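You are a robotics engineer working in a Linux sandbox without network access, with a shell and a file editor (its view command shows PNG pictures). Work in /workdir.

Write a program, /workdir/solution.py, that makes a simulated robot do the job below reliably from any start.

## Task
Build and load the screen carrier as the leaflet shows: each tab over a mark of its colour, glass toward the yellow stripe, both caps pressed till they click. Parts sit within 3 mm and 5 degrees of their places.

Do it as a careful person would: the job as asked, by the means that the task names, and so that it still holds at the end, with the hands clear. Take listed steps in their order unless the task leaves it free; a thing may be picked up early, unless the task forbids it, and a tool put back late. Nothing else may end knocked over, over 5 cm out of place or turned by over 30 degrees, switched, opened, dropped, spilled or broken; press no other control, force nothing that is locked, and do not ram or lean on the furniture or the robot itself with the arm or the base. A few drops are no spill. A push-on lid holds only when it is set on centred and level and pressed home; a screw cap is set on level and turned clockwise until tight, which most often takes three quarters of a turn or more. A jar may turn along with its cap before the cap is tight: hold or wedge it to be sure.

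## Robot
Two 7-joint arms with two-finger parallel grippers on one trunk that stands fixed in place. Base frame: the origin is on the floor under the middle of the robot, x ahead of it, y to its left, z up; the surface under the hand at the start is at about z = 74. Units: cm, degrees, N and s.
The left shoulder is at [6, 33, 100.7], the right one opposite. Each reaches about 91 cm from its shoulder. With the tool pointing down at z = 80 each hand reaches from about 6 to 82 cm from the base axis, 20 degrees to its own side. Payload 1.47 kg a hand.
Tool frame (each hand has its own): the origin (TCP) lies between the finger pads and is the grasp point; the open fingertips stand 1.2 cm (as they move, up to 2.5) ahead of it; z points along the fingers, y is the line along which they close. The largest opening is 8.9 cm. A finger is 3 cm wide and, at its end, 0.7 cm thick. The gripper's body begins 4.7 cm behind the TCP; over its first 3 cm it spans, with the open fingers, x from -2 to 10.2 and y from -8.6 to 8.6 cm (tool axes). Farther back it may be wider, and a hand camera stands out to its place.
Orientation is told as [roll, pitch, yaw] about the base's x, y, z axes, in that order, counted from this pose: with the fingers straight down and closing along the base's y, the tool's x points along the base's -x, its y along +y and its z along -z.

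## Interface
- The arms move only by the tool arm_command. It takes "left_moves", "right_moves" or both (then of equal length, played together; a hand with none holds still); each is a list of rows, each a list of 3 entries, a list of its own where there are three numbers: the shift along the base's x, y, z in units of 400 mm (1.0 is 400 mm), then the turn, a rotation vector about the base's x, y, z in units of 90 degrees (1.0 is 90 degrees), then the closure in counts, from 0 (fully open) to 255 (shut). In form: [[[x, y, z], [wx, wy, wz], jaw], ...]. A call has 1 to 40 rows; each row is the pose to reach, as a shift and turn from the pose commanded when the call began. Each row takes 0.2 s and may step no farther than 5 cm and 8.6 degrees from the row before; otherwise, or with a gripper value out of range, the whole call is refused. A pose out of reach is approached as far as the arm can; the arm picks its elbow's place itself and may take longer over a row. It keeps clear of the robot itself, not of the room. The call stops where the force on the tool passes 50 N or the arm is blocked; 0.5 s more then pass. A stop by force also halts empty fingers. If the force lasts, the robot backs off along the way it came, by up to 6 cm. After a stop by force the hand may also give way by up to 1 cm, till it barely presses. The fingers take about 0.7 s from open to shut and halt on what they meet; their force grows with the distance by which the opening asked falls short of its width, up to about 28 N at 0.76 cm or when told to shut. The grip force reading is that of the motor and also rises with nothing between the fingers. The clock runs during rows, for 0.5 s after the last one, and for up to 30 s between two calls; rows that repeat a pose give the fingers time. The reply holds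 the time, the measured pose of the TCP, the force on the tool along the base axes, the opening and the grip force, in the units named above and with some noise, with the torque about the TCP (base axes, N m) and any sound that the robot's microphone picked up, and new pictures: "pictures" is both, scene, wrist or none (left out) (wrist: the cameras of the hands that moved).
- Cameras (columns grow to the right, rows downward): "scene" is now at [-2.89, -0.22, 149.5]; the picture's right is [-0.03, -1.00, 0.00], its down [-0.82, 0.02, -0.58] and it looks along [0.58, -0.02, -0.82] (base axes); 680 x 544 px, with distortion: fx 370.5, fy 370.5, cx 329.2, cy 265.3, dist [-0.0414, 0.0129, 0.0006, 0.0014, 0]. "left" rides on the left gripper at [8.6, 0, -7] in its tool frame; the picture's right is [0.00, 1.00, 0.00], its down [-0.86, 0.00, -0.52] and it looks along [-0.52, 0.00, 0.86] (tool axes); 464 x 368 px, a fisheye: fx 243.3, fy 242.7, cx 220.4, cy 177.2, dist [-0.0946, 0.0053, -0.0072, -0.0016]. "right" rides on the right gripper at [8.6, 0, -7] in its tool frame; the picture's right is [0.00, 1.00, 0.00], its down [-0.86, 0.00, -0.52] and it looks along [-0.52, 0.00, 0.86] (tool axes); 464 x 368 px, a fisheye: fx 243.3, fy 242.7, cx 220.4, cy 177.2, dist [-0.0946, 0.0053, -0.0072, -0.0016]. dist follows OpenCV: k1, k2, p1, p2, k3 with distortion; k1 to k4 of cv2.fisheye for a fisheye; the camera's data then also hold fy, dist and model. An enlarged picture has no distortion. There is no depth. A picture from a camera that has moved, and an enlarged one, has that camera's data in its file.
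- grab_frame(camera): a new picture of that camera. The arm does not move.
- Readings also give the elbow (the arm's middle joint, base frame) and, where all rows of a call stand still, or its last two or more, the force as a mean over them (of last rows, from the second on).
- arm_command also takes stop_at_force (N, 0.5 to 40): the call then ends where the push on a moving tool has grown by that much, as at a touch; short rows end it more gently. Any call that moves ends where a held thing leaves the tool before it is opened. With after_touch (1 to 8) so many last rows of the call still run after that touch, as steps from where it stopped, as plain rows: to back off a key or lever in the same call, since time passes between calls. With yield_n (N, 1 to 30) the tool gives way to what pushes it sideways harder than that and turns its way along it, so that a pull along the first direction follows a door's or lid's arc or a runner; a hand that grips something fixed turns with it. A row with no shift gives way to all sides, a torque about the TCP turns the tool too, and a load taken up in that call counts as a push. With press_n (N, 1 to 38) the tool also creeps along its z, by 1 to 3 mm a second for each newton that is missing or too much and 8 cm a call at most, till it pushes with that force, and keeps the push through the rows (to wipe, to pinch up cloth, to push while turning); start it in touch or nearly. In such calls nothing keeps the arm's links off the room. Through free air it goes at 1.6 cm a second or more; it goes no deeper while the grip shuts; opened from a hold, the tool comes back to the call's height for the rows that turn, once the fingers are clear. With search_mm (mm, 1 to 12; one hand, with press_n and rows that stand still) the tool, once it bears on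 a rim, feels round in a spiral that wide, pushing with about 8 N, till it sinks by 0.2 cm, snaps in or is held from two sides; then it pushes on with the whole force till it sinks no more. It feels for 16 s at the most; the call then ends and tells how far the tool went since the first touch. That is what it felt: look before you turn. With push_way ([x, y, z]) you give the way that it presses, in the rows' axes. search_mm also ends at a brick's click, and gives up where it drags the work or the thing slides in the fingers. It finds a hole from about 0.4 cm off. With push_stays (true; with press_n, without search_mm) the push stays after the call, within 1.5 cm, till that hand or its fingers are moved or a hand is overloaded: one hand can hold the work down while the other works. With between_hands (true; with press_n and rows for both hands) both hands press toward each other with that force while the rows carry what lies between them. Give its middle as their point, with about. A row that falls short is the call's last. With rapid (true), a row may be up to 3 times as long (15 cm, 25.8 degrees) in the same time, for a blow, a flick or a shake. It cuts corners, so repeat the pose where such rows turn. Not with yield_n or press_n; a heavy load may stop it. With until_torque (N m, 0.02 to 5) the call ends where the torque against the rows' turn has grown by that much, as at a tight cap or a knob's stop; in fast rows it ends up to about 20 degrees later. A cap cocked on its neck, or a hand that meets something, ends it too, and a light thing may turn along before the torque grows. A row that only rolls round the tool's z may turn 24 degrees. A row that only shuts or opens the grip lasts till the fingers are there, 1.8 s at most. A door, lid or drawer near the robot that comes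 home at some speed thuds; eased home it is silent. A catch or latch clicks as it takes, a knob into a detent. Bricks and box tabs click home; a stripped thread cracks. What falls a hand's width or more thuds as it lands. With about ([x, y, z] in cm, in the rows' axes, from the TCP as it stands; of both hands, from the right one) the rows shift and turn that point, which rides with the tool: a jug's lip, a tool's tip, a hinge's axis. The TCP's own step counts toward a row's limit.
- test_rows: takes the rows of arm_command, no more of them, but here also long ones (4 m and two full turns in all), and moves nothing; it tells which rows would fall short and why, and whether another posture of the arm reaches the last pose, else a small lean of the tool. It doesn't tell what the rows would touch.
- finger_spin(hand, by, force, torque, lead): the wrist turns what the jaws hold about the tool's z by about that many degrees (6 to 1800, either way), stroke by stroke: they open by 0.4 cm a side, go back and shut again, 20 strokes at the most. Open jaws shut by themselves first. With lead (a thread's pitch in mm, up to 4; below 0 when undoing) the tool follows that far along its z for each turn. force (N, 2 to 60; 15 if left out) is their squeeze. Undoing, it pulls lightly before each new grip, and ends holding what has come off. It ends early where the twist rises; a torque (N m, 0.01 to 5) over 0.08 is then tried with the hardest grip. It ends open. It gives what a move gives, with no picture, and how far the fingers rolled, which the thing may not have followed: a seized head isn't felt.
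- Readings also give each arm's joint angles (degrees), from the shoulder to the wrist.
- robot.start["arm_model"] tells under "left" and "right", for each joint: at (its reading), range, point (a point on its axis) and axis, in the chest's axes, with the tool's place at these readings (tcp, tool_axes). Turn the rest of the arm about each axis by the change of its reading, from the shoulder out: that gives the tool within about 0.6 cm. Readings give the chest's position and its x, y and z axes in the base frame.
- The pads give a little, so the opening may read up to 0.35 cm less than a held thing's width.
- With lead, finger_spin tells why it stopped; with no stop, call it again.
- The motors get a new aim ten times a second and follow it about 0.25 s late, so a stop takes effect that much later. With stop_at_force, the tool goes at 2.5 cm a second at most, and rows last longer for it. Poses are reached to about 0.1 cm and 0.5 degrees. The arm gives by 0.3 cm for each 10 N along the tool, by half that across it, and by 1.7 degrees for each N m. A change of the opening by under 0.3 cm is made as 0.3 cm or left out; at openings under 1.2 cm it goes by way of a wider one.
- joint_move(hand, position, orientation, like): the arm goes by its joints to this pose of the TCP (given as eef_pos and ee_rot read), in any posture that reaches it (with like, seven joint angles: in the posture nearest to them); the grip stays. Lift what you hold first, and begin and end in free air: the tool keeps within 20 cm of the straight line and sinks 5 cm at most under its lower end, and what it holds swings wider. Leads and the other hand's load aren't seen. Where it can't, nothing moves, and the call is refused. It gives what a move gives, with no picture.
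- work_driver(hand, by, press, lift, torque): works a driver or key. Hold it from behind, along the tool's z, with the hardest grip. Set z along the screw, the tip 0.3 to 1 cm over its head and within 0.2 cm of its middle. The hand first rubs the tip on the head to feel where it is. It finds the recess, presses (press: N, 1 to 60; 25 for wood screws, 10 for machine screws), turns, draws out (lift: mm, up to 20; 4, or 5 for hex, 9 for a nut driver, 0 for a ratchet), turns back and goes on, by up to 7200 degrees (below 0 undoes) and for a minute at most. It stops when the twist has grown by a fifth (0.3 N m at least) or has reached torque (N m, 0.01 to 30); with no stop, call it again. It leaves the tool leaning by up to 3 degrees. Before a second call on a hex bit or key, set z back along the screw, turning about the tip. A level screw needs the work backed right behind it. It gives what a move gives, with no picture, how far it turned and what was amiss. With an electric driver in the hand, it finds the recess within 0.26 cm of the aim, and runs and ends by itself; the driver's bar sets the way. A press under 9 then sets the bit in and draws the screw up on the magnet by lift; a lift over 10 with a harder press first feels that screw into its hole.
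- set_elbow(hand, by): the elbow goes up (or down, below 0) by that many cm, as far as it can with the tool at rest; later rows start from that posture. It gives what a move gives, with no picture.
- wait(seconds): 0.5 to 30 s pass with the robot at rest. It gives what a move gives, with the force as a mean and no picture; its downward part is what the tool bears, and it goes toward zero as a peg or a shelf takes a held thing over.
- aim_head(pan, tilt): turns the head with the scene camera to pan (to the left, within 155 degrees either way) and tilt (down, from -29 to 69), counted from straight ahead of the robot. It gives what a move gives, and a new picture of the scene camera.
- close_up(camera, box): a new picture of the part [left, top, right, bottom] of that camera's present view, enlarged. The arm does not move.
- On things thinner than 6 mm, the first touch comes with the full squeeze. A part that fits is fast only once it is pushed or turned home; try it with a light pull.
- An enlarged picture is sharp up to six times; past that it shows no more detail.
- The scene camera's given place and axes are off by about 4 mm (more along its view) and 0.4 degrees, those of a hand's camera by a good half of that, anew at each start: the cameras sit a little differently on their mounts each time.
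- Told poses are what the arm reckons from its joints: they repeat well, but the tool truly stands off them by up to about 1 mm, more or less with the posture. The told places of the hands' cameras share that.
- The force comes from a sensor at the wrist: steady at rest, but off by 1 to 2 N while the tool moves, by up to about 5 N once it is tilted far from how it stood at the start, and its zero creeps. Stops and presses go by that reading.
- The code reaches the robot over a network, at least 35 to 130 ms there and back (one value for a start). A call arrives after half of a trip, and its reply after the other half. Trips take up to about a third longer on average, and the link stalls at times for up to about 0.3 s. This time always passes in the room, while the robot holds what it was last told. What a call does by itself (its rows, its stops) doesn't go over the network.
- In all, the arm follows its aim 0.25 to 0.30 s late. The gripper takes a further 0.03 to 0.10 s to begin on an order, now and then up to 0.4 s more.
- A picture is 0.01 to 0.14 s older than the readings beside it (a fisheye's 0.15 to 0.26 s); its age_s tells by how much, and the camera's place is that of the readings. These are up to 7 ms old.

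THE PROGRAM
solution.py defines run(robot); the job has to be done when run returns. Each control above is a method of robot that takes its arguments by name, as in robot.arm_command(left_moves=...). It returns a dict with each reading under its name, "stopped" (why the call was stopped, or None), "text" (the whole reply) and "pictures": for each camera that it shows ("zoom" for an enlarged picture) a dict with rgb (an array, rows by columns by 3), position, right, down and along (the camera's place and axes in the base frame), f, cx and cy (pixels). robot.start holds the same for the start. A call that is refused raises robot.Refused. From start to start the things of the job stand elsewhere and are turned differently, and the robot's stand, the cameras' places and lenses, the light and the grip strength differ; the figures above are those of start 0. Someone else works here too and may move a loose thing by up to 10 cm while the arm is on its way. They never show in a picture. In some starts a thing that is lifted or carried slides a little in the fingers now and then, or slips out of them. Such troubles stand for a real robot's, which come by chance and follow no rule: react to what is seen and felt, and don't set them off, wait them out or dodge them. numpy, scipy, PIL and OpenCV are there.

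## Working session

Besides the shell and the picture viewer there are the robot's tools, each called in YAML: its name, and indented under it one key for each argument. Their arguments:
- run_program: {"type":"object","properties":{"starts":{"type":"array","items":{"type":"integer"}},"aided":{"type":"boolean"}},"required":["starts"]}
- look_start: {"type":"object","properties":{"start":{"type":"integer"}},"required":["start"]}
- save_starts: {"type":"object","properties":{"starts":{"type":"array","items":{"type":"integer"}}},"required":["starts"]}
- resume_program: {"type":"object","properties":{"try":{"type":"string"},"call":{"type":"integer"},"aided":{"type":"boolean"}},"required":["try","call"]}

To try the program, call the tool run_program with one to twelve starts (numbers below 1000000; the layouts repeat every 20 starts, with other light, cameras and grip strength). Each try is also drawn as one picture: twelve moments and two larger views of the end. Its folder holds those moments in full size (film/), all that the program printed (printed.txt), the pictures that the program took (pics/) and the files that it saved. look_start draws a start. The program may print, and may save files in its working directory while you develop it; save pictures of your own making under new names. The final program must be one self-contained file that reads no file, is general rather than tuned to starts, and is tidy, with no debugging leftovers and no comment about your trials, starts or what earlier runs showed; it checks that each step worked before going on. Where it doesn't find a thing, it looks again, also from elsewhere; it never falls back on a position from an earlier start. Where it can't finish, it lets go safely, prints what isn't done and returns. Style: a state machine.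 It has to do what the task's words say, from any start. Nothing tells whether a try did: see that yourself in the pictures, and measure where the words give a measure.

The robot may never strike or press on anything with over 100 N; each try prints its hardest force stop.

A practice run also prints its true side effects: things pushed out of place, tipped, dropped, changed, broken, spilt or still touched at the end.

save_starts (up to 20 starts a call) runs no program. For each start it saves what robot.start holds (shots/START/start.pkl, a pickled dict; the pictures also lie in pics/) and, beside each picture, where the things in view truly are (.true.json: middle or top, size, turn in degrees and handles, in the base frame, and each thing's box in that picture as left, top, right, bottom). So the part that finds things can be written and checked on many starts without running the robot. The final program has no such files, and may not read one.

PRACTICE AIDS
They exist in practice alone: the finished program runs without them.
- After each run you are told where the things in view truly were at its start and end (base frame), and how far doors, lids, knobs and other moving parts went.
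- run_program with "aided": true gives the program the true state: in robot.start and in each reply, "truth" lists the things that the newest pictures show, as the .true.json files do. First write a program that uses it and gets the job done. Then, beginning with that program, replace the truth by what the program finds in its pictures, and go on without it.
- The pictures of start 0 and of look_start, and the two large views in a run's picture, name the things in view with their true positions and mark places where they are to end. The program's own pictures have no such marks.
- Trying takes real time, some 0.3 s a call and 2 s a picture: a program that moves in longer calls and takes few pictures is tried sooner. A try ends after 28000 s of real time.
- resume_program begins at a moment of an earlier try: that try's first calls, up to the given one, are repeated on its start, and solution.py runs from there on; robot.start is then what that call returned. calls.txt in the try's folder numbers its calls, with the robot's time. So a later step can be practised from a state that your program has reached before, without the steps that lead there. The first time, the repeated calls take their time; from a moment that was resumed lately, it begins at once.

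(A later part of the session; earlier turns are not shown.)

```bash
cd /workdir && ls -la . src dev runs 2>/dev/null | head -100 && cat src/a_geometry.py src/b_vision.py
```

```text
.:
total 48
drwxr-xr-x  9 agent agent  4096 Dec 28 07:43 .
drwxr-xr-x 22 root  root   4096 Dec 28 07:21 ..
drwxr-xr-x  2 agent agent  4096 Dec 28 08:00 dev
drwxr-xr-x  2 agent agent  4096 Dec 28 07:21 pics
drwxr-xr-x 31 agent agent  4096 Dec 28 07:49 runs
drwxr-xr-x 22 agent agent  4096 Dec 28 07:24 shots
-rw-r--r--  1 agent agent 11793 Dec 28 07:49 solution.py
drwxr-xr-x  2 agent agent  4096 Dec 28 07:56 src
drwxr-xr-x  3 agent agent  4096 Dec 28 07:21 start0
drwxr-xr-x  2 agent agent  4096 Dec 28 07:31 view

dev:
total 104
drwxr-xr-x 2 agent agent 4096 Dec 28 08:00 .
drwxr-xr-x 9 agent agent 4096 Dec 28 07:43 ..
-rw-r--r-- 1 agent agent  826 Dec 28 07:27 e1.py
-rw-r--r-- 1 agent agent 1980 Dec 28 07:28 e2.py
-rw-r--r-- 1 agent agent 2456 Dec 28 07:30 e3.py
-rw-r--r-- 1 agent agent 1916 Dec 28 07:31 e4.py
-rw-r--r-- 1 agent agent 1685 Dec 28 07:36 e5.py
-rw-r--r-- 1 agent agent 1664 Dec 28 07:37 e6.py
-rw-r--r-- 1 agent agent  785 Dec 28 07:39 e7.py
-rw-r--r-- 1 agent agent  986 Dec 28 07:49 e8.py
-rw-r--r-- 1 agent agent 2690 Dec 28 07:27 lib0.py
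-rw-r--r-- 1 agent agent 1546 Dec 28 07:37 lib1.py
-rw-r--r-- 1 agent agent   96 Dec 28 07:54 mod.py
-rw-r--r-- 1 agent agent  814 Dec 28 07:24 montage.py
-rw-r--r-- 1 agent agent 1459 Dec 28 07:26 reach.py
-rw-r--r-- 1 agent agent 1577 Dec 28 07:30 rect.py
-rw-r--r-- 1 agent agent  878 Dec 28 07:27 sheet.py
-rw-r--r-- 1 agent agent  892 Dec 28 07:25 summ.py
-rw-r--r-- 1 agent agent  806 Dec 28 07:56 surv.py
-rw-r--r-- 1 agent agent 1587 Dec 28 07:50 t_col.py
-rw-r--r-- 1 agent agent  953 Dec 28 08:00 t_hold.py
-rw-r--r-- 1 agent agent 1416 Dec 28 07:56 t_plan.py
-rw-r--r-- 1 agent agent  920 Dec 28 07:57 t_plan2.py
-rw-r--r-- 1 agent agent 1222 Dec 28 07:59 t_plan3.py
-rw-r--r-- 1 agent agent  591 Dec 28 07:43 t_post.py
-rw-r--r-- 1 agent agent 1287 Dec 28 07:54 t_search.py

runs:
total 124
drwxr-xr-x 31 agent agent 4096 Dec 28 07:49 .
drwxr-xr-x  9 agent agent 4096 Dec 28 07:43 ..
drwxr-xr-x  3 agent agent 4096 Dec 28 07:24 002_start1
drwxr-xr-x  4 agent agent 4096 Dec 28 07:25 003_start14
drwxr-xr-x  4 agent agent 4096 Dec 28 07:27 004_start0
drwxr-xr-x  4 agent agent 4096 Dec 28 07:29 005_start0
drwxr-xr-x  4 agent agent 4096 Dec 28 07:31 006_start0
drwxr-xr-x  4 agent agent 4096 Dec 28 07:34 007_start0
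drwxr-xr-x  4 agent agent 4096 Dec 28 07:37 008_start10
drwxr-xr-x  4 agent agent 4096 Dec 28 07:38 009_start10
drwxr-xr-x  4 agent agent 4096 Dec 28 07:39 010_start10
drwxr-xr-x  4 agent agent 4096 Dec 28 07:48 011_start20
drwxr-xr-x  4 agent agent 4096 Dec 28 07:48 011_start21
drwxr-xr-x  4 agent agent 4096 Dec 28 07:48 011_start22
drwxr-xr-x  4 agent agent 4096 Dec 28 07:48 011_start23
drwxr-xr-x  4 agent agent 4096 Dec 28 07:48 011_start24
drwxr-xr-x  4 agent agent 4096 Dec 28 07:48 011_start25
drwxr-xr-x  4 agent agent 4096 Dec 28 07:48 011_start26
drwxr-xr-x  4 agent agent 4096 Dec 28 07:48 011_start27
drwxr-xr-x  4 agent agent 4096 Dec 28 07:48 011_start28
drwxr-xr-x  4 agent agent 4096 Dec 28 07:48 011_start29
drwxr-xr-x  4 agent agent 4096 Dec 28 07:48 011_start30
drwxr-xr-x  4 agent agent 4096 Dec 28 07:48 011_start31
drwxr-xr-x  4 agent agent 4096 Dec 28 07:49 012_start32
drwxr-xr-x  4 agent agent 4096 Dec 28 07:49 012_start33
drwxr-xr-x  4 agent agent 4096 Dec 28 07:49 012_start34
drwxr-xr-x  4 agent agent 4096 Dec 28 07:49 012_start35
drwxr-xr-x  4 agent agent 4096 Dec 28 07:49 012_start36
drwxr-xr-x  4 agent agent 4096 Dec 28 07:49 012_start37
drwxr-xr-x  4 agent agent 4096 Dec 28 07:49 012_start38
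drwxr-xr-x  4 agent agent 4096 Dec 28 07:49 012_start39

src:
total 60
drwxr-xr-x 2 agent agent  4096 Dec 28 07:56 .
drwxr-xr-x 9 agent agent  4096 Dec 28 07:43 ..
-rw-r--r-- 1 agent agent  2108 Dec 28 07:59 a_geometry.py
-rw-r--r-- 1 agent agent 13324 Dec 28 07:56 b_vision.py
-rw-r--r-- 1 agent agent  9601 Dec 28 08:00 c_parts.py
-rw-r--r-- 1 agent agent 10081 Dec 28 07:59 d_arm.py
-rw-r--r-- 1 agent agent  5233 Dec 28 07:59 e_plan.py
"""Builds and loads the screen carrier: panels, rails, screens, keeper bar, caps.

Lengths are in cm and angles in degrees. A pose is a 4 x 4 matrix in the robot's base frame.
A part's own frame has x along the part, y across it and its origin in the middle of its top.
The carrier's frame lies on the table under the base's middle, with x away from the stripe.
"""
import itertools
from dataclasses import dataclass, field

import cv2
import numpy as np
from scipy import ndimage
from scipy.optimize import linear_sum_assignment
from scipy.spatial.transform import Rotation

TABLE = 74.0
DOWN = np.diag([-1.0, 1.0, -1.0, 1.0])


class Trouble(Exception):
    """A step did not work, and the job cannot go on from here."""


# ---------------------------------------------------------------- poses

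def frame(x=0.0, y=0.0, z=0.0, yaw=0.0, pitch=0.0, roll=0.0):
    pose = np.eye(4)
    pose[:3, :3] = Rotation.from_euler("xyz", [roll, pitch, yaw], degrees=True).as_matrix()
    pose[:3, 3] = x, y, z
    return pose


def unframe(pose):
    """The six numbers from which frame() makes this pose."""
    roll, pitch, yaw = Rotation.from_matrix(pose[:3, :3]).as_euler("xyz", degrees=True)
    return np.array([*pose[:3, 3], yaw, pitch, roll])


def inverse(pose):
    return np.linalg.inv(pose)


def carry(pose, points):
    return np.asarray(points, float) @ pose[:3, :3].T + pose[:3, 3]


def shifted(pose, by):
    return frame(*by) @ pose


def distance(one, other):
    """Between two poses, seen from above."""
    return np.linalg.norm((one - other)[:2, 3])


def raised(pose, height):
    return shifted(pose, (0.0, 0.0, height))


def heading(pose):
    return np.degrees(np.arctan2(pose[1, 0], pose[0, 0]))


def unit(vector):
    vector = np.asarray(vector, float)
    return vector / np.maximum(np.linalg.norm(vector, axis=-1, keepdims=True), 1e-9)


def wrap(angle):
    return (angle + 180.0) % 360.0 - 180.0


def direction(angle):
    return np.array([np.cos(np.radians(angle)), np.sin(np.radians(angle)), 0.0])


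def bearing(vector):
    return np.degrees(np.arctan2(vector[1], vector[0]))


# ---------------------------------------------------------------- pictures

HUES = {"red": (358, 9), "orange": (18, 10), "yellow": (49, 13), "green": (136, 30),
        "blue": (219, 14), "purple": (269, 20)}
CONTRASTS = {"red": (1, -0.6, -0.4), "orange": (1, 0, -0.9), "yellow": (0.5, 0.5, -0.7),
             "green": (-0.7, 1, -0.3), "blue": (-0.7, 0, 1), "purple": (0.3, -1, 0.8),
             "dark": (-1, -1, -1), "light": (1, 1, 1), "any": (0, 0, 0)}


def ramp(values, low, high):
    return np.clip((values - low) / (high - low), 0.0, 1.0)


def lookup(image, pixels):
    """The image's values at these fractional pixels (an array of rows of pixels)."""
    pixels = pixels.astype(np.float32)
    return cv2.remap(image, pixels[..., 0], pixels[..., 1], cv2.INTER_LINEAR,
                     borderMode=cv2.BORDER_REPLICATE)


class Picture:
    """A fisheye or undistorted picture, with the camera's pose and the boxes that block its view."""

    def __init__(self, data, correction=np.eye(4)):
        self.rgb = data["rgb"].astype(np.float32)
        self.focal = np.array([data["f"], data.get("fy", data["f"])])
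        self.centre = np.array([data["cx"], data["cy"]])
        self.fisheye = data["dist"] if data.get("model") == "fisheye" else None
        told = np.eye(4)
        told[:3] = np.array([data[key] for key in ("right", "down", "along", "position")]).T
        self.pose = told @ correction
        self.blockers = []
        self.tints = {}

    def project(self, points, pose=None):
        local = carry(inverse(self.pose if pose is None else pose), points)
        if self.fisheye is None:
            return local[..., :2] / np.maximum(local[..., 2:], 1e-3) * self.focal + self.centre
        angle = np.arctan2(np.linalg.norm(local[..., :2], axis=-1, keepdims=True), local[..., 2:])
        bent = angle * np.polyval([*self.fisheye[::-1], 1.0], angle ** 2)
        return unit(local[..., :2]) * bent * self.focal + self.centre

    def sees(self, points):
        eye = self.pose[:3, 3]
        pixels = self.project(points)
        seen = np.all((pixels > 3) & (pixels < np.array(self.rgb.shape[1::-1]) - 4), axis=-1)
        if self.fisheye is not None:
            seen &= unit(points - eye) @ self.pose[:3, 2] > np.cos(np.radians(54.0))
        for pose, low, high in self.blockers:
            start = carry(inverse(pose), eye)
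            rays = carry(inverse(pose), points) - start + 1e-9
            near, far = (low - start) / rays, (high - start) / rays
            enter, leave = np.minimum(near, far).max(-1), np.maximum(near, far).min(-1)
            seen &= (enter > leave) | (leave < 0) | ((1 - enter) * np.linalg.norm(rays, axis=-1) < 0.3)
        return seen

    def tint(self, name):
        """For each pixel, from 0 to 1, how much it has of this colour."""
        if name not in self.tints:
            smooth = cv2.GaussianBlur(self.rgb, (0, 0), 0.8)
            hue, saturation, value = cv2.split(cv2.cvtColor(smooth / 255, cv2.COLOR_RGB2HSV))
            if name in HUES:
                middle, width = HUES[name]
                tint = (ramp(np.abs(wrap(hue - middle)), 1.6 * width, width)
                        * ramp(saturation, 0.28, 0.42) * ramp(saturation * value, 0.04, 0.08))
            else:
                tint = self.neutral_tint(name, smooth + 1, (saturation < 0.35) & (value > 0.25))
            self.tints[name] = tint.astype(np.float32)
        return self.tints[name]

    @staticmethod
    def neutral_tint(name, rgb, pale):
        """Greys are told apart by how their brightness and blueness differ from the table's."""
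        logs = np.log(rgb)
        bright = logs.mean(-1)
        blue = cv2.GaussianBlur(logs[..., 2] - logs[..., :2].mean(-1), (0, 0), 1.0)
        table = pale & (blue < np.percentile(blue[pale], 15) + 0.04)
        blue = blue - np.median(blue[table])
        table = pale & (np.abs(blue) < 0.05)
        nearby = cv2.GaussianBlur(np.float32(table), (0, 0), 25) + 1e-3
        level = np.median(bright[table])
        bright = bright - level - cv2.GaussianBlur(np.float32(table * (bright - level)), (0, 0), 25) / nearby
        return {"table": ramp(np.abs(blue), 0.11, 0.06) * ramp(np.abs(bright + 0.1), 0.45, 0.3),
                "grey": ramp(np.abs(blue - 0.2), 0.13, 0.08) * ramp(np.abs(bright + 0.15), 0.55, 0.4),
                "white": ramp(bright, 0.07, 0.17),
                "dark": ramp(bright, -0.4, -0.65)}[name]


def stitched(zooms):
    """One picture from enlarged parts of the same view."""
    focal = zooms[0]["f"]
    spans = [(-np.array([zoom["cx"], zoom["cy"]]) * focal / zoom["f"],
              np.array(zoom["rgb"].shape[1::-1]) * focal / zoom["f"]) for zoom in zooms]
    first = np.min([corner for corner, _ in spans], axis=0)
    width, height = (np.max([corner + size for corner, size in spans], axis=0) - first).astype(int)
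    rgb = np.zeros((height, width, 3), np.uint8)
    for zoom, (corner, _) in zip(zooms, spans):
        placement = np.c_[np.eye(2) * focal / zoom["f"], corner - first]
        cv2.warpAffine(zoom["rgb"], placement, (width, height), rgb, borderMode=cv2.BORDER_TRANSPARENT)
    return Picture({**zooms[0], "rgb": rgb, "cx": -first[0], "cy": -first[1]})


# ---------------------------------------------------------------- searching by colour

def patch(tint, weight, xs, ys, zs):
    """Points that should show this colour (weight over 0) or should not (under 0)."""
    points = np.array(list(itertools.product(*map(np.atleast_1d, (xs, ys, zs)))), float)
    return tint, weight / len(points), points


def search(picture, patches, centre, reach, headings, cell, count=1, apart=(2.0, 2.0), least=0.35):
    """The level poses near the centre at which the patches agree best with the picture.

    Returns up to count pairs of a score (1 is full agreement) and a pose, the best first.
    """
    margin = int(max(np.linalg.norm(points[:, :2], axis=1).max() for *_, points in patches) / cell) + 2
    nx, ny = (np.broadcast_to(reach, 2) / cell).astype(int)
    grid = np.stack(np.meshgrid(np.arange(-nx - margin, nx + margin + 1),
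                                np.arange(-ny - margin, ny + margin + 1), [0], indexing="ij"), -1)
    grid = grid[:, :, 0] * cell + centre
    layers = {}
    for height in {point[2] for *_, points in patches for point in points}:
        plane = grid + (0, 0, height)
        pixels, seen = picture.project(plane), picture.sees(plane)
        for tint in {tint for tint, _, points in patches if height in points[:, 2]}:
            layer = np.float32((2 * lookup(picture.tint(tint), pixels) - 1) * seen)
            layers[tint, height] = cv2.GaussianBlur(layer, (0, 0), 0.6)
    best = np.full((2 * nx + 1, 2 * ny + 1), -np.inf, np.float32)
    turns = np.zeros_like(best)
    for yaw in headings:
        score = np.zeros_like(best)
        for tint, weight, points in patches:
            total = np.zeros_like(best)
            cells = np.round(carry(frame(yaw=yaw), points)[:, :2] / cell).astype(int) + margin
            for (i, j), height in zip(cells, points[:, 2]):
                total += layers[tint, height][i:i + 2 * nx + 1, j:j + 2 * ny + 1]
            score += weight * total
        turns[score > best] = yaw
        best = np.maximum(best, score)
    best = best / sum(abs(weight) * len(points) for _, weight, points in patches)
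    best += 0.05 * cv2.GaussianBlur(best, (0, 0), 2.0)
    places, found = grid[margin:-margin, margin:-margin], []
    while len(found) < count and best.max() > least:
        peak = np.unravel_index(best.argmax(), best.shape)
        found.append((float(best[peak]), frame(*places[peak], turns[peak])))
        best[np.all(np.abs(carry(inverse(found[-1][1]), places)[..., :2]) < apart, axis=-1)] = -np.inf
    return found


# ---------------------------------------------------------------- fitting edges

def edge(start, end, contrast, wall=True, spacing=0.4):
    """Samples of an edge that has its face on the left, seen from above.

    Each row holds a point, the edge's direction, the way out of the face, the colour by which
    the face differs from what lies beyond, and whether a wall hangs down from the edge.
    """
    start, end = np.array(start, float), np.array(end, float)
    count = max(2, int(np.linalg.norm(end - start) / spacing))
    along = unit(end - start)
    rest = [*along, *unit(np.cross(along, (0, 0, 1))), *unit(CONTRASTS[contrast]), wall]
    return np.array([[*(start + (end - start) * (k + 0.5) / count), *rest] for k in range(count)])


def outline(corners, contrast, wall=True, spacing=0.4):
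    return np.vstack([edge(start, end, contrast, wall, spacing)
                      for start, end in zip(corners, [*corners[1:], corners[0]])])


def rectangle(x, y, z, length, width):
    return [(x + i * length / 2, y + j * width / 2, z) for i, j in ((-1, -1), (1, -1), (1, 1), (-1, 1))]


def circle(x, y, z, radius, sides=12):
    return [np.array([x, y, z]) + direction(360 * k / sides) * radius * 1.015 for k in range(sides)]


def moved_edges(edges, pose):
    turn = pose[:3, :3].T
    return np.c_[carry(pose, edges[:, :3]), edges[:, 3:6] @ turn, edges[:, 6:9] @ turn, edges[:, 9:]]


@dataclass
class Matches:
    """Edge points of a model, and the lines in a picture on which they were found."""
    picture: Picture
    points: np.ndarray
    pixels: np.ndarray
    normals: np.ndarray
    expected: int

    def misses(self, pose, camera=None):
        return np.sum((self.picture.project(carry(pose, self.points), camera) - self.pixels)
                      * self.normals, axis=1)


def match_edges(picture, edges, pose, reach):
    """Looks for each visible edge point within reach (cm) of where the pose puts it."""
    placed = moved_edges(edges, pose)
    sight = placed[:, :3] - picture.pose[:3, 3]
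    clean = (placed[:, 12] == 0) | (np.sum(sight * placed[:, 6:9], axis=1) > 0)
    usable = clean & picture.sees(placed[:, :3])
    edges, placed, sight = edges[usable], placed[usable], sight[usable]
    if not len(edges):
        return Matches(picture, np.zeros((0, 3)), np.zeros((0, 2)), np.zeros((0, 2)), 0)
    pixels = picture.project(placed[:, :3])
    tangents = unit(picture.project(placed[:, :3] + 0.01 * placed[:, 3:6]) - pixels)
    normals = tangents[:, ::-1] * (1, -1)
    outward = picture.project(placed[:, :3] + 0.01 * placed[:, 6:9]) - pixels
    normals *= np.sign(np.sum(normals * outward, axis=1, keepdims=True))
    span = np.maximum(2.5, reach * picture.focal[0] / np.linalg.norm(sight, axis=1))[:, None]
    offsets = np.arange(-np.ceil(span.max()) - 2, np.ceil(span.max()) + 2.1, 0.5)
    lines = pixels[:, None] + offsets[:, None] * normals[:, None]
    profile = sum(lookup(picture.rgb, lines + k * tangents[:, None]) for k in (-1, 0, 1)) / 3
    slope = -2 * ndimage.gaussian_filter1d(profile, 1.5, axis=1, order=1)
    contrast = placed[:, None, 9:12]
    strength = np.where(contrast.any(axis=2), np.sum(slope * contrast, axis=2), np.linalg.norm(slope, axis=2))
    peaks = (strength == ndimage.maximum_filter1d(strength, 3, axis=1)) & (np.abs(offsets) <= span)
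    merit = peaks * (strength > 2.5) * np.sqrt(np.abs(strength)) * np.exp(-(offsets / span) ** 2)
    rows = np.flatnonzero(merit.max(axis=1) > 0)
    at = merit[rows].argmax(axis=1)
    before, top, after = (strength[rows, at + k] for k in (-1, 0, 1))
    found = offsets[at] + 0.25 * (after - before) / np.maximum(2 * top - before - after, 1e-6)
    return Matches(picture, edges[rows, :3], pixels[rows] + found[:, None] * normals[rows],
                   normals[rows], len(edges))


def adjust(misses, values, freedom, softness):
    """Robust least squares. freedom says how far each value may stray from zero."""
    freedom = np.array(freedom, float)
    free = np.flatnonzero(freedom)
    values = np.array(values, float)
    for _ in range(3):
        now = misses(values)
        slopes = np.array([(misses(values + 1e-3 * np.eye(len(values))[k]) - now) / 1e-3 for k in free]).T
        step = np.zeros(len(free))
        for _ in range(6):
            weighted = slopes.T / (1 + ((now + slopes @ step) / softness) ** 2) ** 2 / softness ** 2
            step = -np.linalg.solve(weighted @ slopes + np.diag(freedom[free] ** -2),
                                    weighted @ now + values[free] / freedom[free] ** 2)
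        values[free] += step
    return values


@dataclass
class Fit:
    pose: np.ndarray
    support: float
    matches: Matches


def fit(picture, edges, guess, freedom, reach=0.4):
    """Moves the pose until the edges lie on those of the picture.

    freedom holds the leeway for x, y, z, yaw, pitch and roll in the thing's own frame.
    support is the share of the visible edge points that were found in their places.
    """
    values = np.zeros(6)
    for share in (1.0, 1.0, 0.5, 0.25, 0.1, 0.1):
        matches = match_edges(picture, edges, guess @ frame(*values), reach * share)
        if len(matches.points) < 8:
            return Fit(guess, 0.0, matches)
        softness = max(0.8, 1.5 * np.percentile(np.abs(matches.misses(guess @ frame(*values))), 75))
        values = adjust(lambda v: matches.misses(guess @ frame(*v)), values, freedom, softness)
    pose = guess @ frame(*values)
    return Fit(pose, np.sum(np.abs(matches.misses(pose)) < 1.0) / matches.expected, matches)
```

```bash
cd /workdir && cat src/c_parts.py src/d_arm.py
```

```text
# ---------------------------------------------------------------- the things

SLOTS = np.linspace(-7.2, 7.2, 7)
SLOT_COLOURS = ["green"] * 3 + ["purple"] * 2 + ["red"] * 2
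TAB_PLACES = {"green": 5.6, "purple": 3.0, "red": -5.0}
TAB_HEIGHTS = {"green": 1.3, "purple": 1.5, "red": 1.7}
HOLDER_SLOTS = np.linspace(-8.7, 8.7, 7)
PIN_SPACING = 9.4
BASE_SIZE = np.array([22.8, 21.0, 1.6])


def box(x, y, low, high, length, width):
    return np.array([x - length / 2, y - width / 2, low]), np.array([x + length / 2, y + width / 2, high])


def grips(offsets, tilts):
    return list(itertools.product(offsets, (0, 180), tilts))


@dataclass(eq=False)
class Kind:
    """The looks of a kind of part and the ways to handle it."""
    name: str
    size: tuple             # length, width and height of its body
    rest: float             # height of its top over the table, where it waits
    patches: list           # for searching by colour
    edges: np.ndarray       # for fitting
    extras: list = field(default_factory=list)      # boxes of what stands out from the body
    depth: float = 0.0      # how far the fingers reach down past its top
    openings: tuple = ()    # of the fingers, to take it and to let it go
    entry: float = 0.0      # how far it slides into its seat
    grips: list = field(default_factory=list)       # offset along it, yaw and tilt of the hand
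    turns: tuple = (0,)     # about its upright axis, that leave it the same

    @property
    def boxes(self):
        length, width, height = self.size
        return [box(0, 0, -height, 0, length, width), *self.extras]


def base_kind():
    length, width, height = BASE_SIZE
    marks = [(colour, u, TAB_PLACES[colour]) for u, colour in zip(SLOTS, SLOT_COLOURS)]
    patches = [patch(colour, 1.0, u + np.array([-0.4, 0.4]), v + np.array([-1.1, 1.1]), height)
               for colour, u, v in marks]
    patches.append(patch("yellow", 2.0, -10.77, np.linspace(-7, 7, 6), height))
    edges = [outline(rectangle(u, v, height, 1.6, 3.2), colour, wall=False) for colour, u, v in marks]
    edges.append(edge((-10.28, -7.2, height), (-10.28, 7.2, height), "yellow", wall=False))
    edges.append(outline(rectangle(0, 0, height, length, width), "dark", spacing=0.7))
    return Kind("base", (length, width, 0.0), 0.0, patches, np.vstack(edges),
                [box(0, 0, 0, height, length, width)])


def panel_kind():
    mouths = [(-10.1, -8.7), *((u - 0.455, u + 0.455) for u in SLOTS), (8.7, 10.1)]
    edges = [edge((-10.6, -0.55, 0), (10.6, -0.55, 0), "blue"),
             edge((10.6, -0.5, 0), (10.6, 0.25, 0), "blue", spacing=0.15),
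             edge((-10.6, 0.25, 0), (-10.6, -0.5, 0), "blue", spacing=0.15)]
    for low, high in mouths:
        edges += [edge((low, -0.08, 0), (low, 0.28, 0), "blue", wall=False),
                  edge((high, 0.28, 0), (high, -0.08, 0), "blue", wall=False)]
    for (_, low), (high, _) in zip(mouths, mouths[1:]):
        edges.append(edge((high, 0.55, -0.45), (low, 0.55, -0.45), "blue"))
    ribs = np.linspace(-8.4, 8.4, 8)
    patches = [patch("blue", 2.0, np.linspace(-10.3, 10.3, 12), -0.3, (0.0, -2.0, -4.5)),
               patch("blue", 1.0, ribs, 0.3, 0.0),
               patch("blue", -1.0, (-11.3, 11.3), -0.2, 0.0),
               patch("blue", -1.0, ribs, (-1.1, 1.1), 0.0)]
    return Kind("side panel", (21.2, 1.1, 6.6), 7.1, patches, np.vstack(edges), depth=3.2,
                openings=(2.3, 2.1), entry=1.1, grips=grips((0.0, -2.5, 2.5), (0, 10, 20, 30)))


def rail_kind():
    edges = [outline(rectangle(0, 0, 0, 20.0, 0.8), "orange"),
             edge((10, -0.3, 0), (10, 0.3, 0), "orange", spacing=0.1),
             edge((-10, 0.3, 0), (-10, -0.3, 0), "orange", spacing=0.1)]
    along = np.linspace(-9.6, 9.6, 10)
    patches = [patch("orange", 2.0, along, 0.0, (0.0, -1.0, -2.0)),
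               patch("orange", -1.0, (-10.6, 10.6), 0.0, 0.0),
               patch("orange", -1.0, along, (-0.9, 0.9), 0.0)]
    return Kind("cross rail", (20.0, 0.8, 3.5), 4.0, patches, np.vstack(edges),
                [box(0, 0, 0, 2.1, 0.9, 0.9)], depth=2.2, openings=(2.2, 1.7), entry=1.4,
                grips=grips((1.0, 3.5, 5.5), (0, 10, 20, 30)), turns=(0, 180))


def screen_kind(colour):
    place, top = TAB_PLACES[colour], TAB_HEIGHTS[colour]
    corners = np.array([(place - 1.1, 0.19, 0.1), (place - 1.1, 0.19, top),
                        (place + 1.1, 0.19, top), (place + 1.1, 0.19, 0.1)])
    edges = []
    for start, end, outward in zip(corners, corners[1:], [(-1, 0, 0), (0, 0, 1), (1, 0, 0)]):
        edges.append(edge(start, end, colour, wall=False, spacing=0.2))
        edges[-1][:, 6:9] = outward
    patches = [patch(colour, 2.0, place + np.array([-0.7, 0.0, 0.7]), 0.2, (0.3, top - 0.4)),
               patch(colour, -1.0, place + np.array([-1.6, 1.6]), 0.2, (0.3, top - 0.4))]
    clear_of_tab = [(offset, yaw, tilt) for offset, yaw, tilt in grips((-0.2, -2.0, 2.0), (0, 10, 20))
                    if min(abs(offset - lean * direction(yaw)[0] - place) for lean in (0, tilt / 19)) > 2.95]
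    return Kind(f"{colour} screen", (16.4, 0.3, 7.4), 8.0, patches, np.vstack(edges),
                [box(place, 0.19, 0, top, 2.2, 0.1)], depth=1.7, openings=(1.5, 0.95), entry=5.5,
                grips=clear_of_tab)


def bar_kind():
    edges = [outline(rectangle(0, 0, 0, 22.0, 2.4), "any"),
             edge((11, -1, 0), (11, 1, 0), "any", spacing=0.2),
             edge((-11, 1, 0), (-11, -1, 0), "any", spacing=0.2)]
    edges += [outline(circle(x, 0, 0, 0.515)[::-1], "any", wall=False) for x in (-PIN_SPACING, PIN_SPACING)]
    along = np.linspace(-10.5, 10.5, 8)
    patches = [patch("grey", 3.0, along, (-0.7, 0.7), 0.0),
               patch("table", 1.0, along, (-2.4, 2.4), -0.5),
               patch("grey", -1.0, along, (-2.0, 2.0), -0.5),
               patch("grey", -0.7, (-11.8, 11.8), (-0.5, 0.5), -0.5)]
    return Kind("keeper bar", (22.0, 2.4, 1.0), 1.0, patches, np.vstack(edges), depth=0.88,
                openings=(4.0, 3.1), entry=2.1, grips=grips((-3.0,), (0, 10, 20, 30)), turns=(0, 180))


def cap_kind():
    def ring(tint, weight, radius, z):
        return tint, weight / 8, np.array(circle(0, 0, z, radius, 8))

    patches = [ring("white", 2.0, 0.6, 0.0), ring("white", -1.0, 1.6, 0.0), ring("table", 1.0, 2.4, -0.8)]
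    return Kind("cap", (2.2, 2.2, 1.7), 1.7, patches, outline(circle(0, 0, 0, 1.05, 16), "light", wall=False),
                depth=1.55, openings=(4.0, 3.2), entry=1.1, grips=grips((0.0,), (0, 15, 30, 40)), turns=range(0, 360, 15))


def holder_kind():
    """The screens' holder, with x along the screens. Its patches are those of a full one."""
    along = np.linspace(-7.5, 7.5, 5)
    patches = [patch("dark", 3.0, along, HOLDER_SLOTS, 7.8),
               patch("table", -1.0, (-8.6, 8.6), np.linspace(-10.3, 10.3, 5), 2.2),
               patch("table", -1.0, along, (-10.3, 10.3), 2.2),
               patch("dark", -1.0, (-9.4, 9.4), HOLDER_SLOTS, 7.8),
               patch("dark", -1.0, along, (-10.2, 10.2), 7.8),
               patch("table", 1.0, (-10.0, 10.0), np.linspace(-10, 10, 5), 0.0),
               patch("table", 1.0, along, (-11.8, 11.8), 0.0)]
    for colour, place in TAB_PLACES.items():
        tabs = [side * place + x for side in (-1, 1) for x in (-0.8, 0.8)]
        patches += [patch(colour, 5.0, tabs, HOLDER_SLOTS, 8.8),
                    patch(colour, -5.0, tabs, HOLDER_SLOTS + 1.45, 8.8)]
    return Kind("screen holder", (18.0, 21.5, 0.0), 0.0, patches,
                outline(rectangle(0, 0, 2.2, 18.0, 21.5), "any", spacing=0.7), [box(0, 0, 0, 2.2, 18.0, 21.5)])


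BASE, HOLDER = base_kind(), holder_kind()
PANEL, RAIL, BAR, CAP = panel_kind(), rail_kind(), bar_kind(), cap_kind()
SCREENS = {colour: screen_kind(colour) for colour in TAB_PLACES}


@dataclass(eq=False)
class Part:
    """A part and its pose: in the robot's frame while it is loose, else in that of what bears it."""
    kind: Kind
    pose: np.ndarray


def boxes_of(parts, pose=np.eye(4)):
    return [(pose @ part.pose, *each) for part in parts for each in part.kind.boxes]


def edges_of(parts):
    return np.vstack([moved_edges(part.kind.edges, part.pose) for part in parts])


def patches_of(parts):
    return [(tint, weight, carry(part.pose, points).round(2))
            for part in parts for tint, weight, points in part.kind.patches]


def screens_in_holder(picture, holder):
    """Reads each slot's colour and which way its screen faces from the tabs."""
    screens = []
    for slot, turn, kind in itertools.product(HOLDER_SLOTS, (0, 180), SCREENS.values()):
        pose = frame(0.0, slot, kind.rest, turn)
        tint, _, points = kind.patches[0]
        share = lookup(picture.tint(tint), picture.project(carry(holder @ pose, points))[None]).mean()
        screens.append((share, Part(kind, pose)))
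    best = [max(screens[k:k + 6], key=lambda pair: pair[0]) for k in range(0, len(screens), 6)]
    return [part for share, part in best if share > 0.25], [round(float(share),1) for share, part in best]


def leaflet_steps():
    """The parts in the leaflet's order, each with its pose in the finished carrier."""
    return ([Part(PANEL, frame(0, 8.35, 7.13, 180)), Part(PANEL, frame(0, -8.35, 7.13))]
            + [Part(RAIL, frame(u, 0, 9.3, 90)) for u in (PIN_SPACING, -PIN_SPACING)]
            + [Part(SCREENS[colour], frame(u, 0, 9.0, 90))
               for u, colour in zip(SLOTS[::-1], SLOT_COLOURS[::-1])]
            + [Part(BAR, frame(0, 0, 10.3))]
            + [Part(CAP, frame(u, 0, 12.0)) for u in (PIN_SPACING, -PIN_SPACING)])


# ---------------------------------------------------------------- arms

SHOULDERS = {"left": np.array([6.0, 33.0, 100.7]), "right": np.array([6.0, -33.0, 100.7])}
UPPER_ARM, FOREARM, FOREARM_BEND = 29.77, 35.11, np.radians(12.75)
WRIST_BACK, WRIST_ASIDE = 24.7, 7.6
STRETCH = 64.2
IMPOSSIBLE = 100.0
FULL_OPENING = 8.89
FINGERTIP = 2.5
CLEAR_HEIGHT = TABLE + 12.6


def posture(hand, tools):
    """With the elbow up: shoulder-to-wrist distance, wrist bend, and wrist roll (0 to 360)."""
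    def dot(a, b):
        return np.sum(a * b, axis=-1, keepdims=True)

    reach, along, across = tools[..., :3, 3] - SHOULDERS[hand], tools[..., :3, 2], tools[..., :3, 0]
    forearm = unit(reach * (1, 1, 0))
    for _ in range(4):
        aside = unit(forearm - along * dot(forearm, along))
        span = reach - WRIST_BACK * along - WRIST_ASIDE * aside
        stretch = np.sqrt(dot(span, span))
        cosine = (stretch ** 2 + FOREARM ** 2 - UPPER_ARM ** 2) / (2 * stretch * FOREARM)
        slope = np.arcsin(span[..., 2:] / stretch) - np.arccos(np.clip(cosine, -1, 1)) - FOREARM_BEND
        forearm = np.cos(slope) * unit(span * (1, 1, 0)) + np.sin(slope) * (0, 0, 1)
    bend = np.degrees(np.arccos(np.clip(dot(forearm, along), -1, 1)))
    roll = np.degrees(np.arctan2(dot(np.cross(aside, across), along), -dot(aside, across))) % 360.0
    return stretch[..., 0], bend[..., 0], roll[..., 0]


def strain(hand, tools):
    """How awkward tool poses are for the arm; IMPOSSIBLE or more if it can't take them."""
    stretch, bend, roll = posture(hand, tools)
    room = np.minimum(roll, 360.0 - roll)
    beyond = np.maximum(0.0, np.max([stretch - STRETCH, (18.0 - bend) / 5, (12.0 - room) / 5], axis=0))
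    return (np.maximum(0.0, stretch - 63.0) + np.maximum(0.0, 30.0 - bend) / 6
            + (np.maximum(0.0, 45.0 - room) / 18) ** 2 + IMPOSSIBLE * (beyond + (beyond > 0)))


def within_reach(hand, tool, limit=STRETCH):
    """The pose, drawn level toward the shoulder until the arm reaches it."""
    for _ in range(8):
        excess = posture(hand, tool)[0] - limit
        if excess <= 0:
            break
        tool = shifted(tool, unit((SHOULDERS[hand] - tool[:3, 3]) * (1, 1, 0)) * (excess + 0.02))
    return tool


def gripper_boxes(opening):
    """What the gripper hides from its own camera, as boxes in the tool's frame."""
    half, tip = opening / 2, np.interp(opening, (2.4, 6.8, FULL_OPENING), (FINGERTIP, 1.9, 1.2))
    boxes = [box(0.0, 0.0, -8.0, -4.6, 8.8, 13.0)]
    for side in (-1, 1):
        boxes += [box(0.0, side * (half + 0.8), tip - 4.3, tip + 0.25, 3.5, 1.75),
                  box(0.0, side * (0.8 * half + 1.5), -5.0, tip - 3.6, 4.0, 0.4 * half + 2.8),
                  box(0.0, side * 5.0, -5.0, -3.3, 4.0, 7.2)]
    return boxes


class Arm:
    """One arm with its gripper and camera. It keeps track of the pose that was last commanded."""

    def __init__(self, link, hand):
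        self.link, self.hand = link, hand
        self.jaw = 0
        self.aim = self.pose
        self.camera_correction = np.eye(4)

    def look(self, things=()):
        """A picture from the hand's camera. things are boxes, with poses, that may block the view."""
        data = self.link.call("grab_frame", camera=self.hand)["pictures"][self.hand]
        picture = Picture(data, self.camera_correction)
        picture.blockers = [(self.pose, *each) for each in gripper_boxes(self.opening)] + list(things)
        return picture

    def reading(self, name):
        return self.link.readings[f"{self.hand}_{name}"]

    @property
    def pose(self):
        roll, pitch, yaw = self.reading("ee_rot")
        return frame(*self.reading("eef_pos"), yaw, pitch, roll) @ DOWN

    @property
    def opening(self):
        return self.reading("opening")

    @property
    def force(self):
        return np.array(self.reading("wrist_force"))

    def unwound(self, tool, roll):
        """The pose's six numbers, with the yaw counted the way that the wrist can turn."""
        numbers = unframe(tool @ DOWN)
        guide = bearing(tool[:3, 3] - SHOULDERS[self.hand]) + roll
        numbers[3] = guide + wrap(numbers[3] - guide)
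        return numbers

    def steps(self, waypoints, pace):
        last_joint = self.reading("joint angles")[6]
        here = self.unwound(self.aim, 180 + (last_joint if self.hand == "left" else -last_joint))
        poses = []
        for tool in waypoints:
            there = unframe(tool @ DOWN)
            there[3] = here[3] + wrap(there[3] - here[3])
            if abs(there[3] - here[3]) > 3.0:
                there = self.unwound(tool, posture(self.hand, tool)[2])
            change = there - here
            count = int(max(1, np.ceil(np.linalg.norm(change[:3]) / pace),
                            np.ceil(np.abs(change[3:]).sum() / 8.0)))
            poses += [frame(*(here + change * k / count)) @ DOWN for k in range(1, count + 1)]
            here = there
        return poses

    def play(self, poses, **options):
        """Sends the poses as rows. Returns why the arm stopped, or None."""
        while poses:
            rows = []
            for tool in poses[:40]:
                turn = Rotation.from_matrix(tool[:3, :3] @ self.aim[:3, :3].T).as_rotvec(degrees=True)
                if np.linalg.norm(turn) > 170.0:
                    break
                shift = tool[:3, 3] - self.aim[:3, 3]
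                rows.append([(shift / 40.0).tolist(), (turn / 90.0).tolist(), self.jaw])
            start, end = self.aim, poses[len(rows) - 1]
            poses = poses[len(rows):]
            stopped = self.link.call("arm_command", **{f"{self.hand}_moves": rows}, **options)["stopped"]
            self.aim = end
            if stopped and "row's line" in stopped:
                line = unit(end[:3, 3] - start[:3, 3])
                self.aim = shifted(end, line * ((self.pose[:3, 3] - end[:3, 3]) @ line))
            elif stopped or "press_n" in options:
                self.aim = self.pose
            if stopped:
                return stopped
        return None

    def set_jaw(self, opening):
        self.jaw = int(round(255 * (1 - min(opening, FULL_OPENING) / FULL_OPENING)))

    def grip(self, opening, by=(0.0, 0.0, 0.0)):
        """Sets the opening (0 squeezes), with a small shift of the tool if asked."""
        self.set_jaw(opening)
        self.play([shifted(self.aim, by)] * 2)

    def move(self, *waypoints, pace=3.0, rest=1, **options):
        poses = self.steps(waypoints, pace)
        return self.play(poses + poses[-1:] * rest, **options)

    def feel(self, tool, force, pace=0.5):
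        """Moves slowly to the pose. Tells whether it met that force on the way."""
        return self.move(tool, pace=pace, rest=0, stop_at_force=force) is not None

    def error(self, tool):
        """Distance and angle from the measured pose to this one."""
        turn = Rotation.from_matrix(tool[:3, :3] @ self.pose[:3, :3].T).magnitude()
        return np.linalg.norm(tool[:3, 3] - self.pose[:3, 3]), np.degrees(turn)

    def settle(self, tool, within=0.06, tries=3):
        """Trims the pose in free air until the readings agree with it."""
        for _ in range(tries):
            apart, angle = self.error(tool)
            if apart <= within and angle <= 0.25:
                break
            self.move(tool @ inverse(self.pose) @ self.aim, pace=1.0, rest=0)

    def travel(self, tool, hang=FINGERTIP, opening=None):
        """Goes up, over everything on the table and down to the pose.

        hang is how far the fingers or their load reach below the tool point.
        """
        if opening is not None:
            self.set_jaw(opening)
        height = CLEAR_HEIGHT + hang
        for attempt in range(3):
            apart, angle = self.error(tool)
            if distance(tool, self.pose) < 1.5 and angle < 5.0:
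                way = [tool]
            else:
                way = [raised(end, max(0.0, height - end[2, 3])) for end in (self.aim, tool)] + [tool]
                way = [within_reach(self.hand, way[0]), within_reach(self.hand, way[1]), tool]
            poses = self.steps(way, 3.0)
            poses = [within_reach(self.hand, pose, STRETCH + 0.3) if pose[2, 3] > height - 0.01 else pose
                     for pose in poses]
            stopped = self.play(poses + poses[-1:] * 2)
            apart, angle = self.error(tool)
            if apart < 0.3 and angle < 0.8:
                return
            self.aim = self.pose
            if stopped and attempt and "force" not in stopped:
                self.unwind(within_reach(self.hand, raised(tool, max(0.0, height + 5 - tool[2, 3]))))
        raise Trouble(f"the {self.hand} arm does not get to where it is needed")

    def unwind(self, tool):
        """Takes a fresh posture at this pose, going by the joints."""
        self.move(within_reach(self.hand, raised(self.aim, max(0.0, tool[2, 3] - self.aim[2, 3]))))
        x, y, z, yaw, pitch, roll = unframe(tool @ DOWN).tolist()
        side = 1.0 if self.hand == "left" else -1.0
        _, bend, wrist = posture(self.hand, tool)
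        like = [-side * bearing(tool[:3, 3] - SHOULDERS[self.hand]), 20.0, 0.0, 100.0, 0.0, bend,
                side * (wrist - 180.0)]
        try:
            self.link.call("joint_move", hand=self.hand, position=[x, y, z],
                           orientation=[roll, pitch, yaw], like=[float(v) for v in like])
        except self.link.robot.Refused:
            pass
        self.aim = self.pose

    def park(self):
        side = np.sign(SHOULDERS[self.hand][1])
        place = frame(36.0, 57.0 * side, 102.0, 180.0 + 40.0 * side) @ DOWN
        if distance(self.pose, place) > 1.0:
            self.travel(place, opening=FULL_OPENING)


class Link:
    """The connection to the robot, with its newest readings."""

    def __init__(self, robot):
        self.robot = robot
        self.readings = dict(robot.start)

    def call(self, control, **arguments):
        reply = getattr(self.robot, control)(**arguments)
        self.readings.update(reply)
        return reply
```

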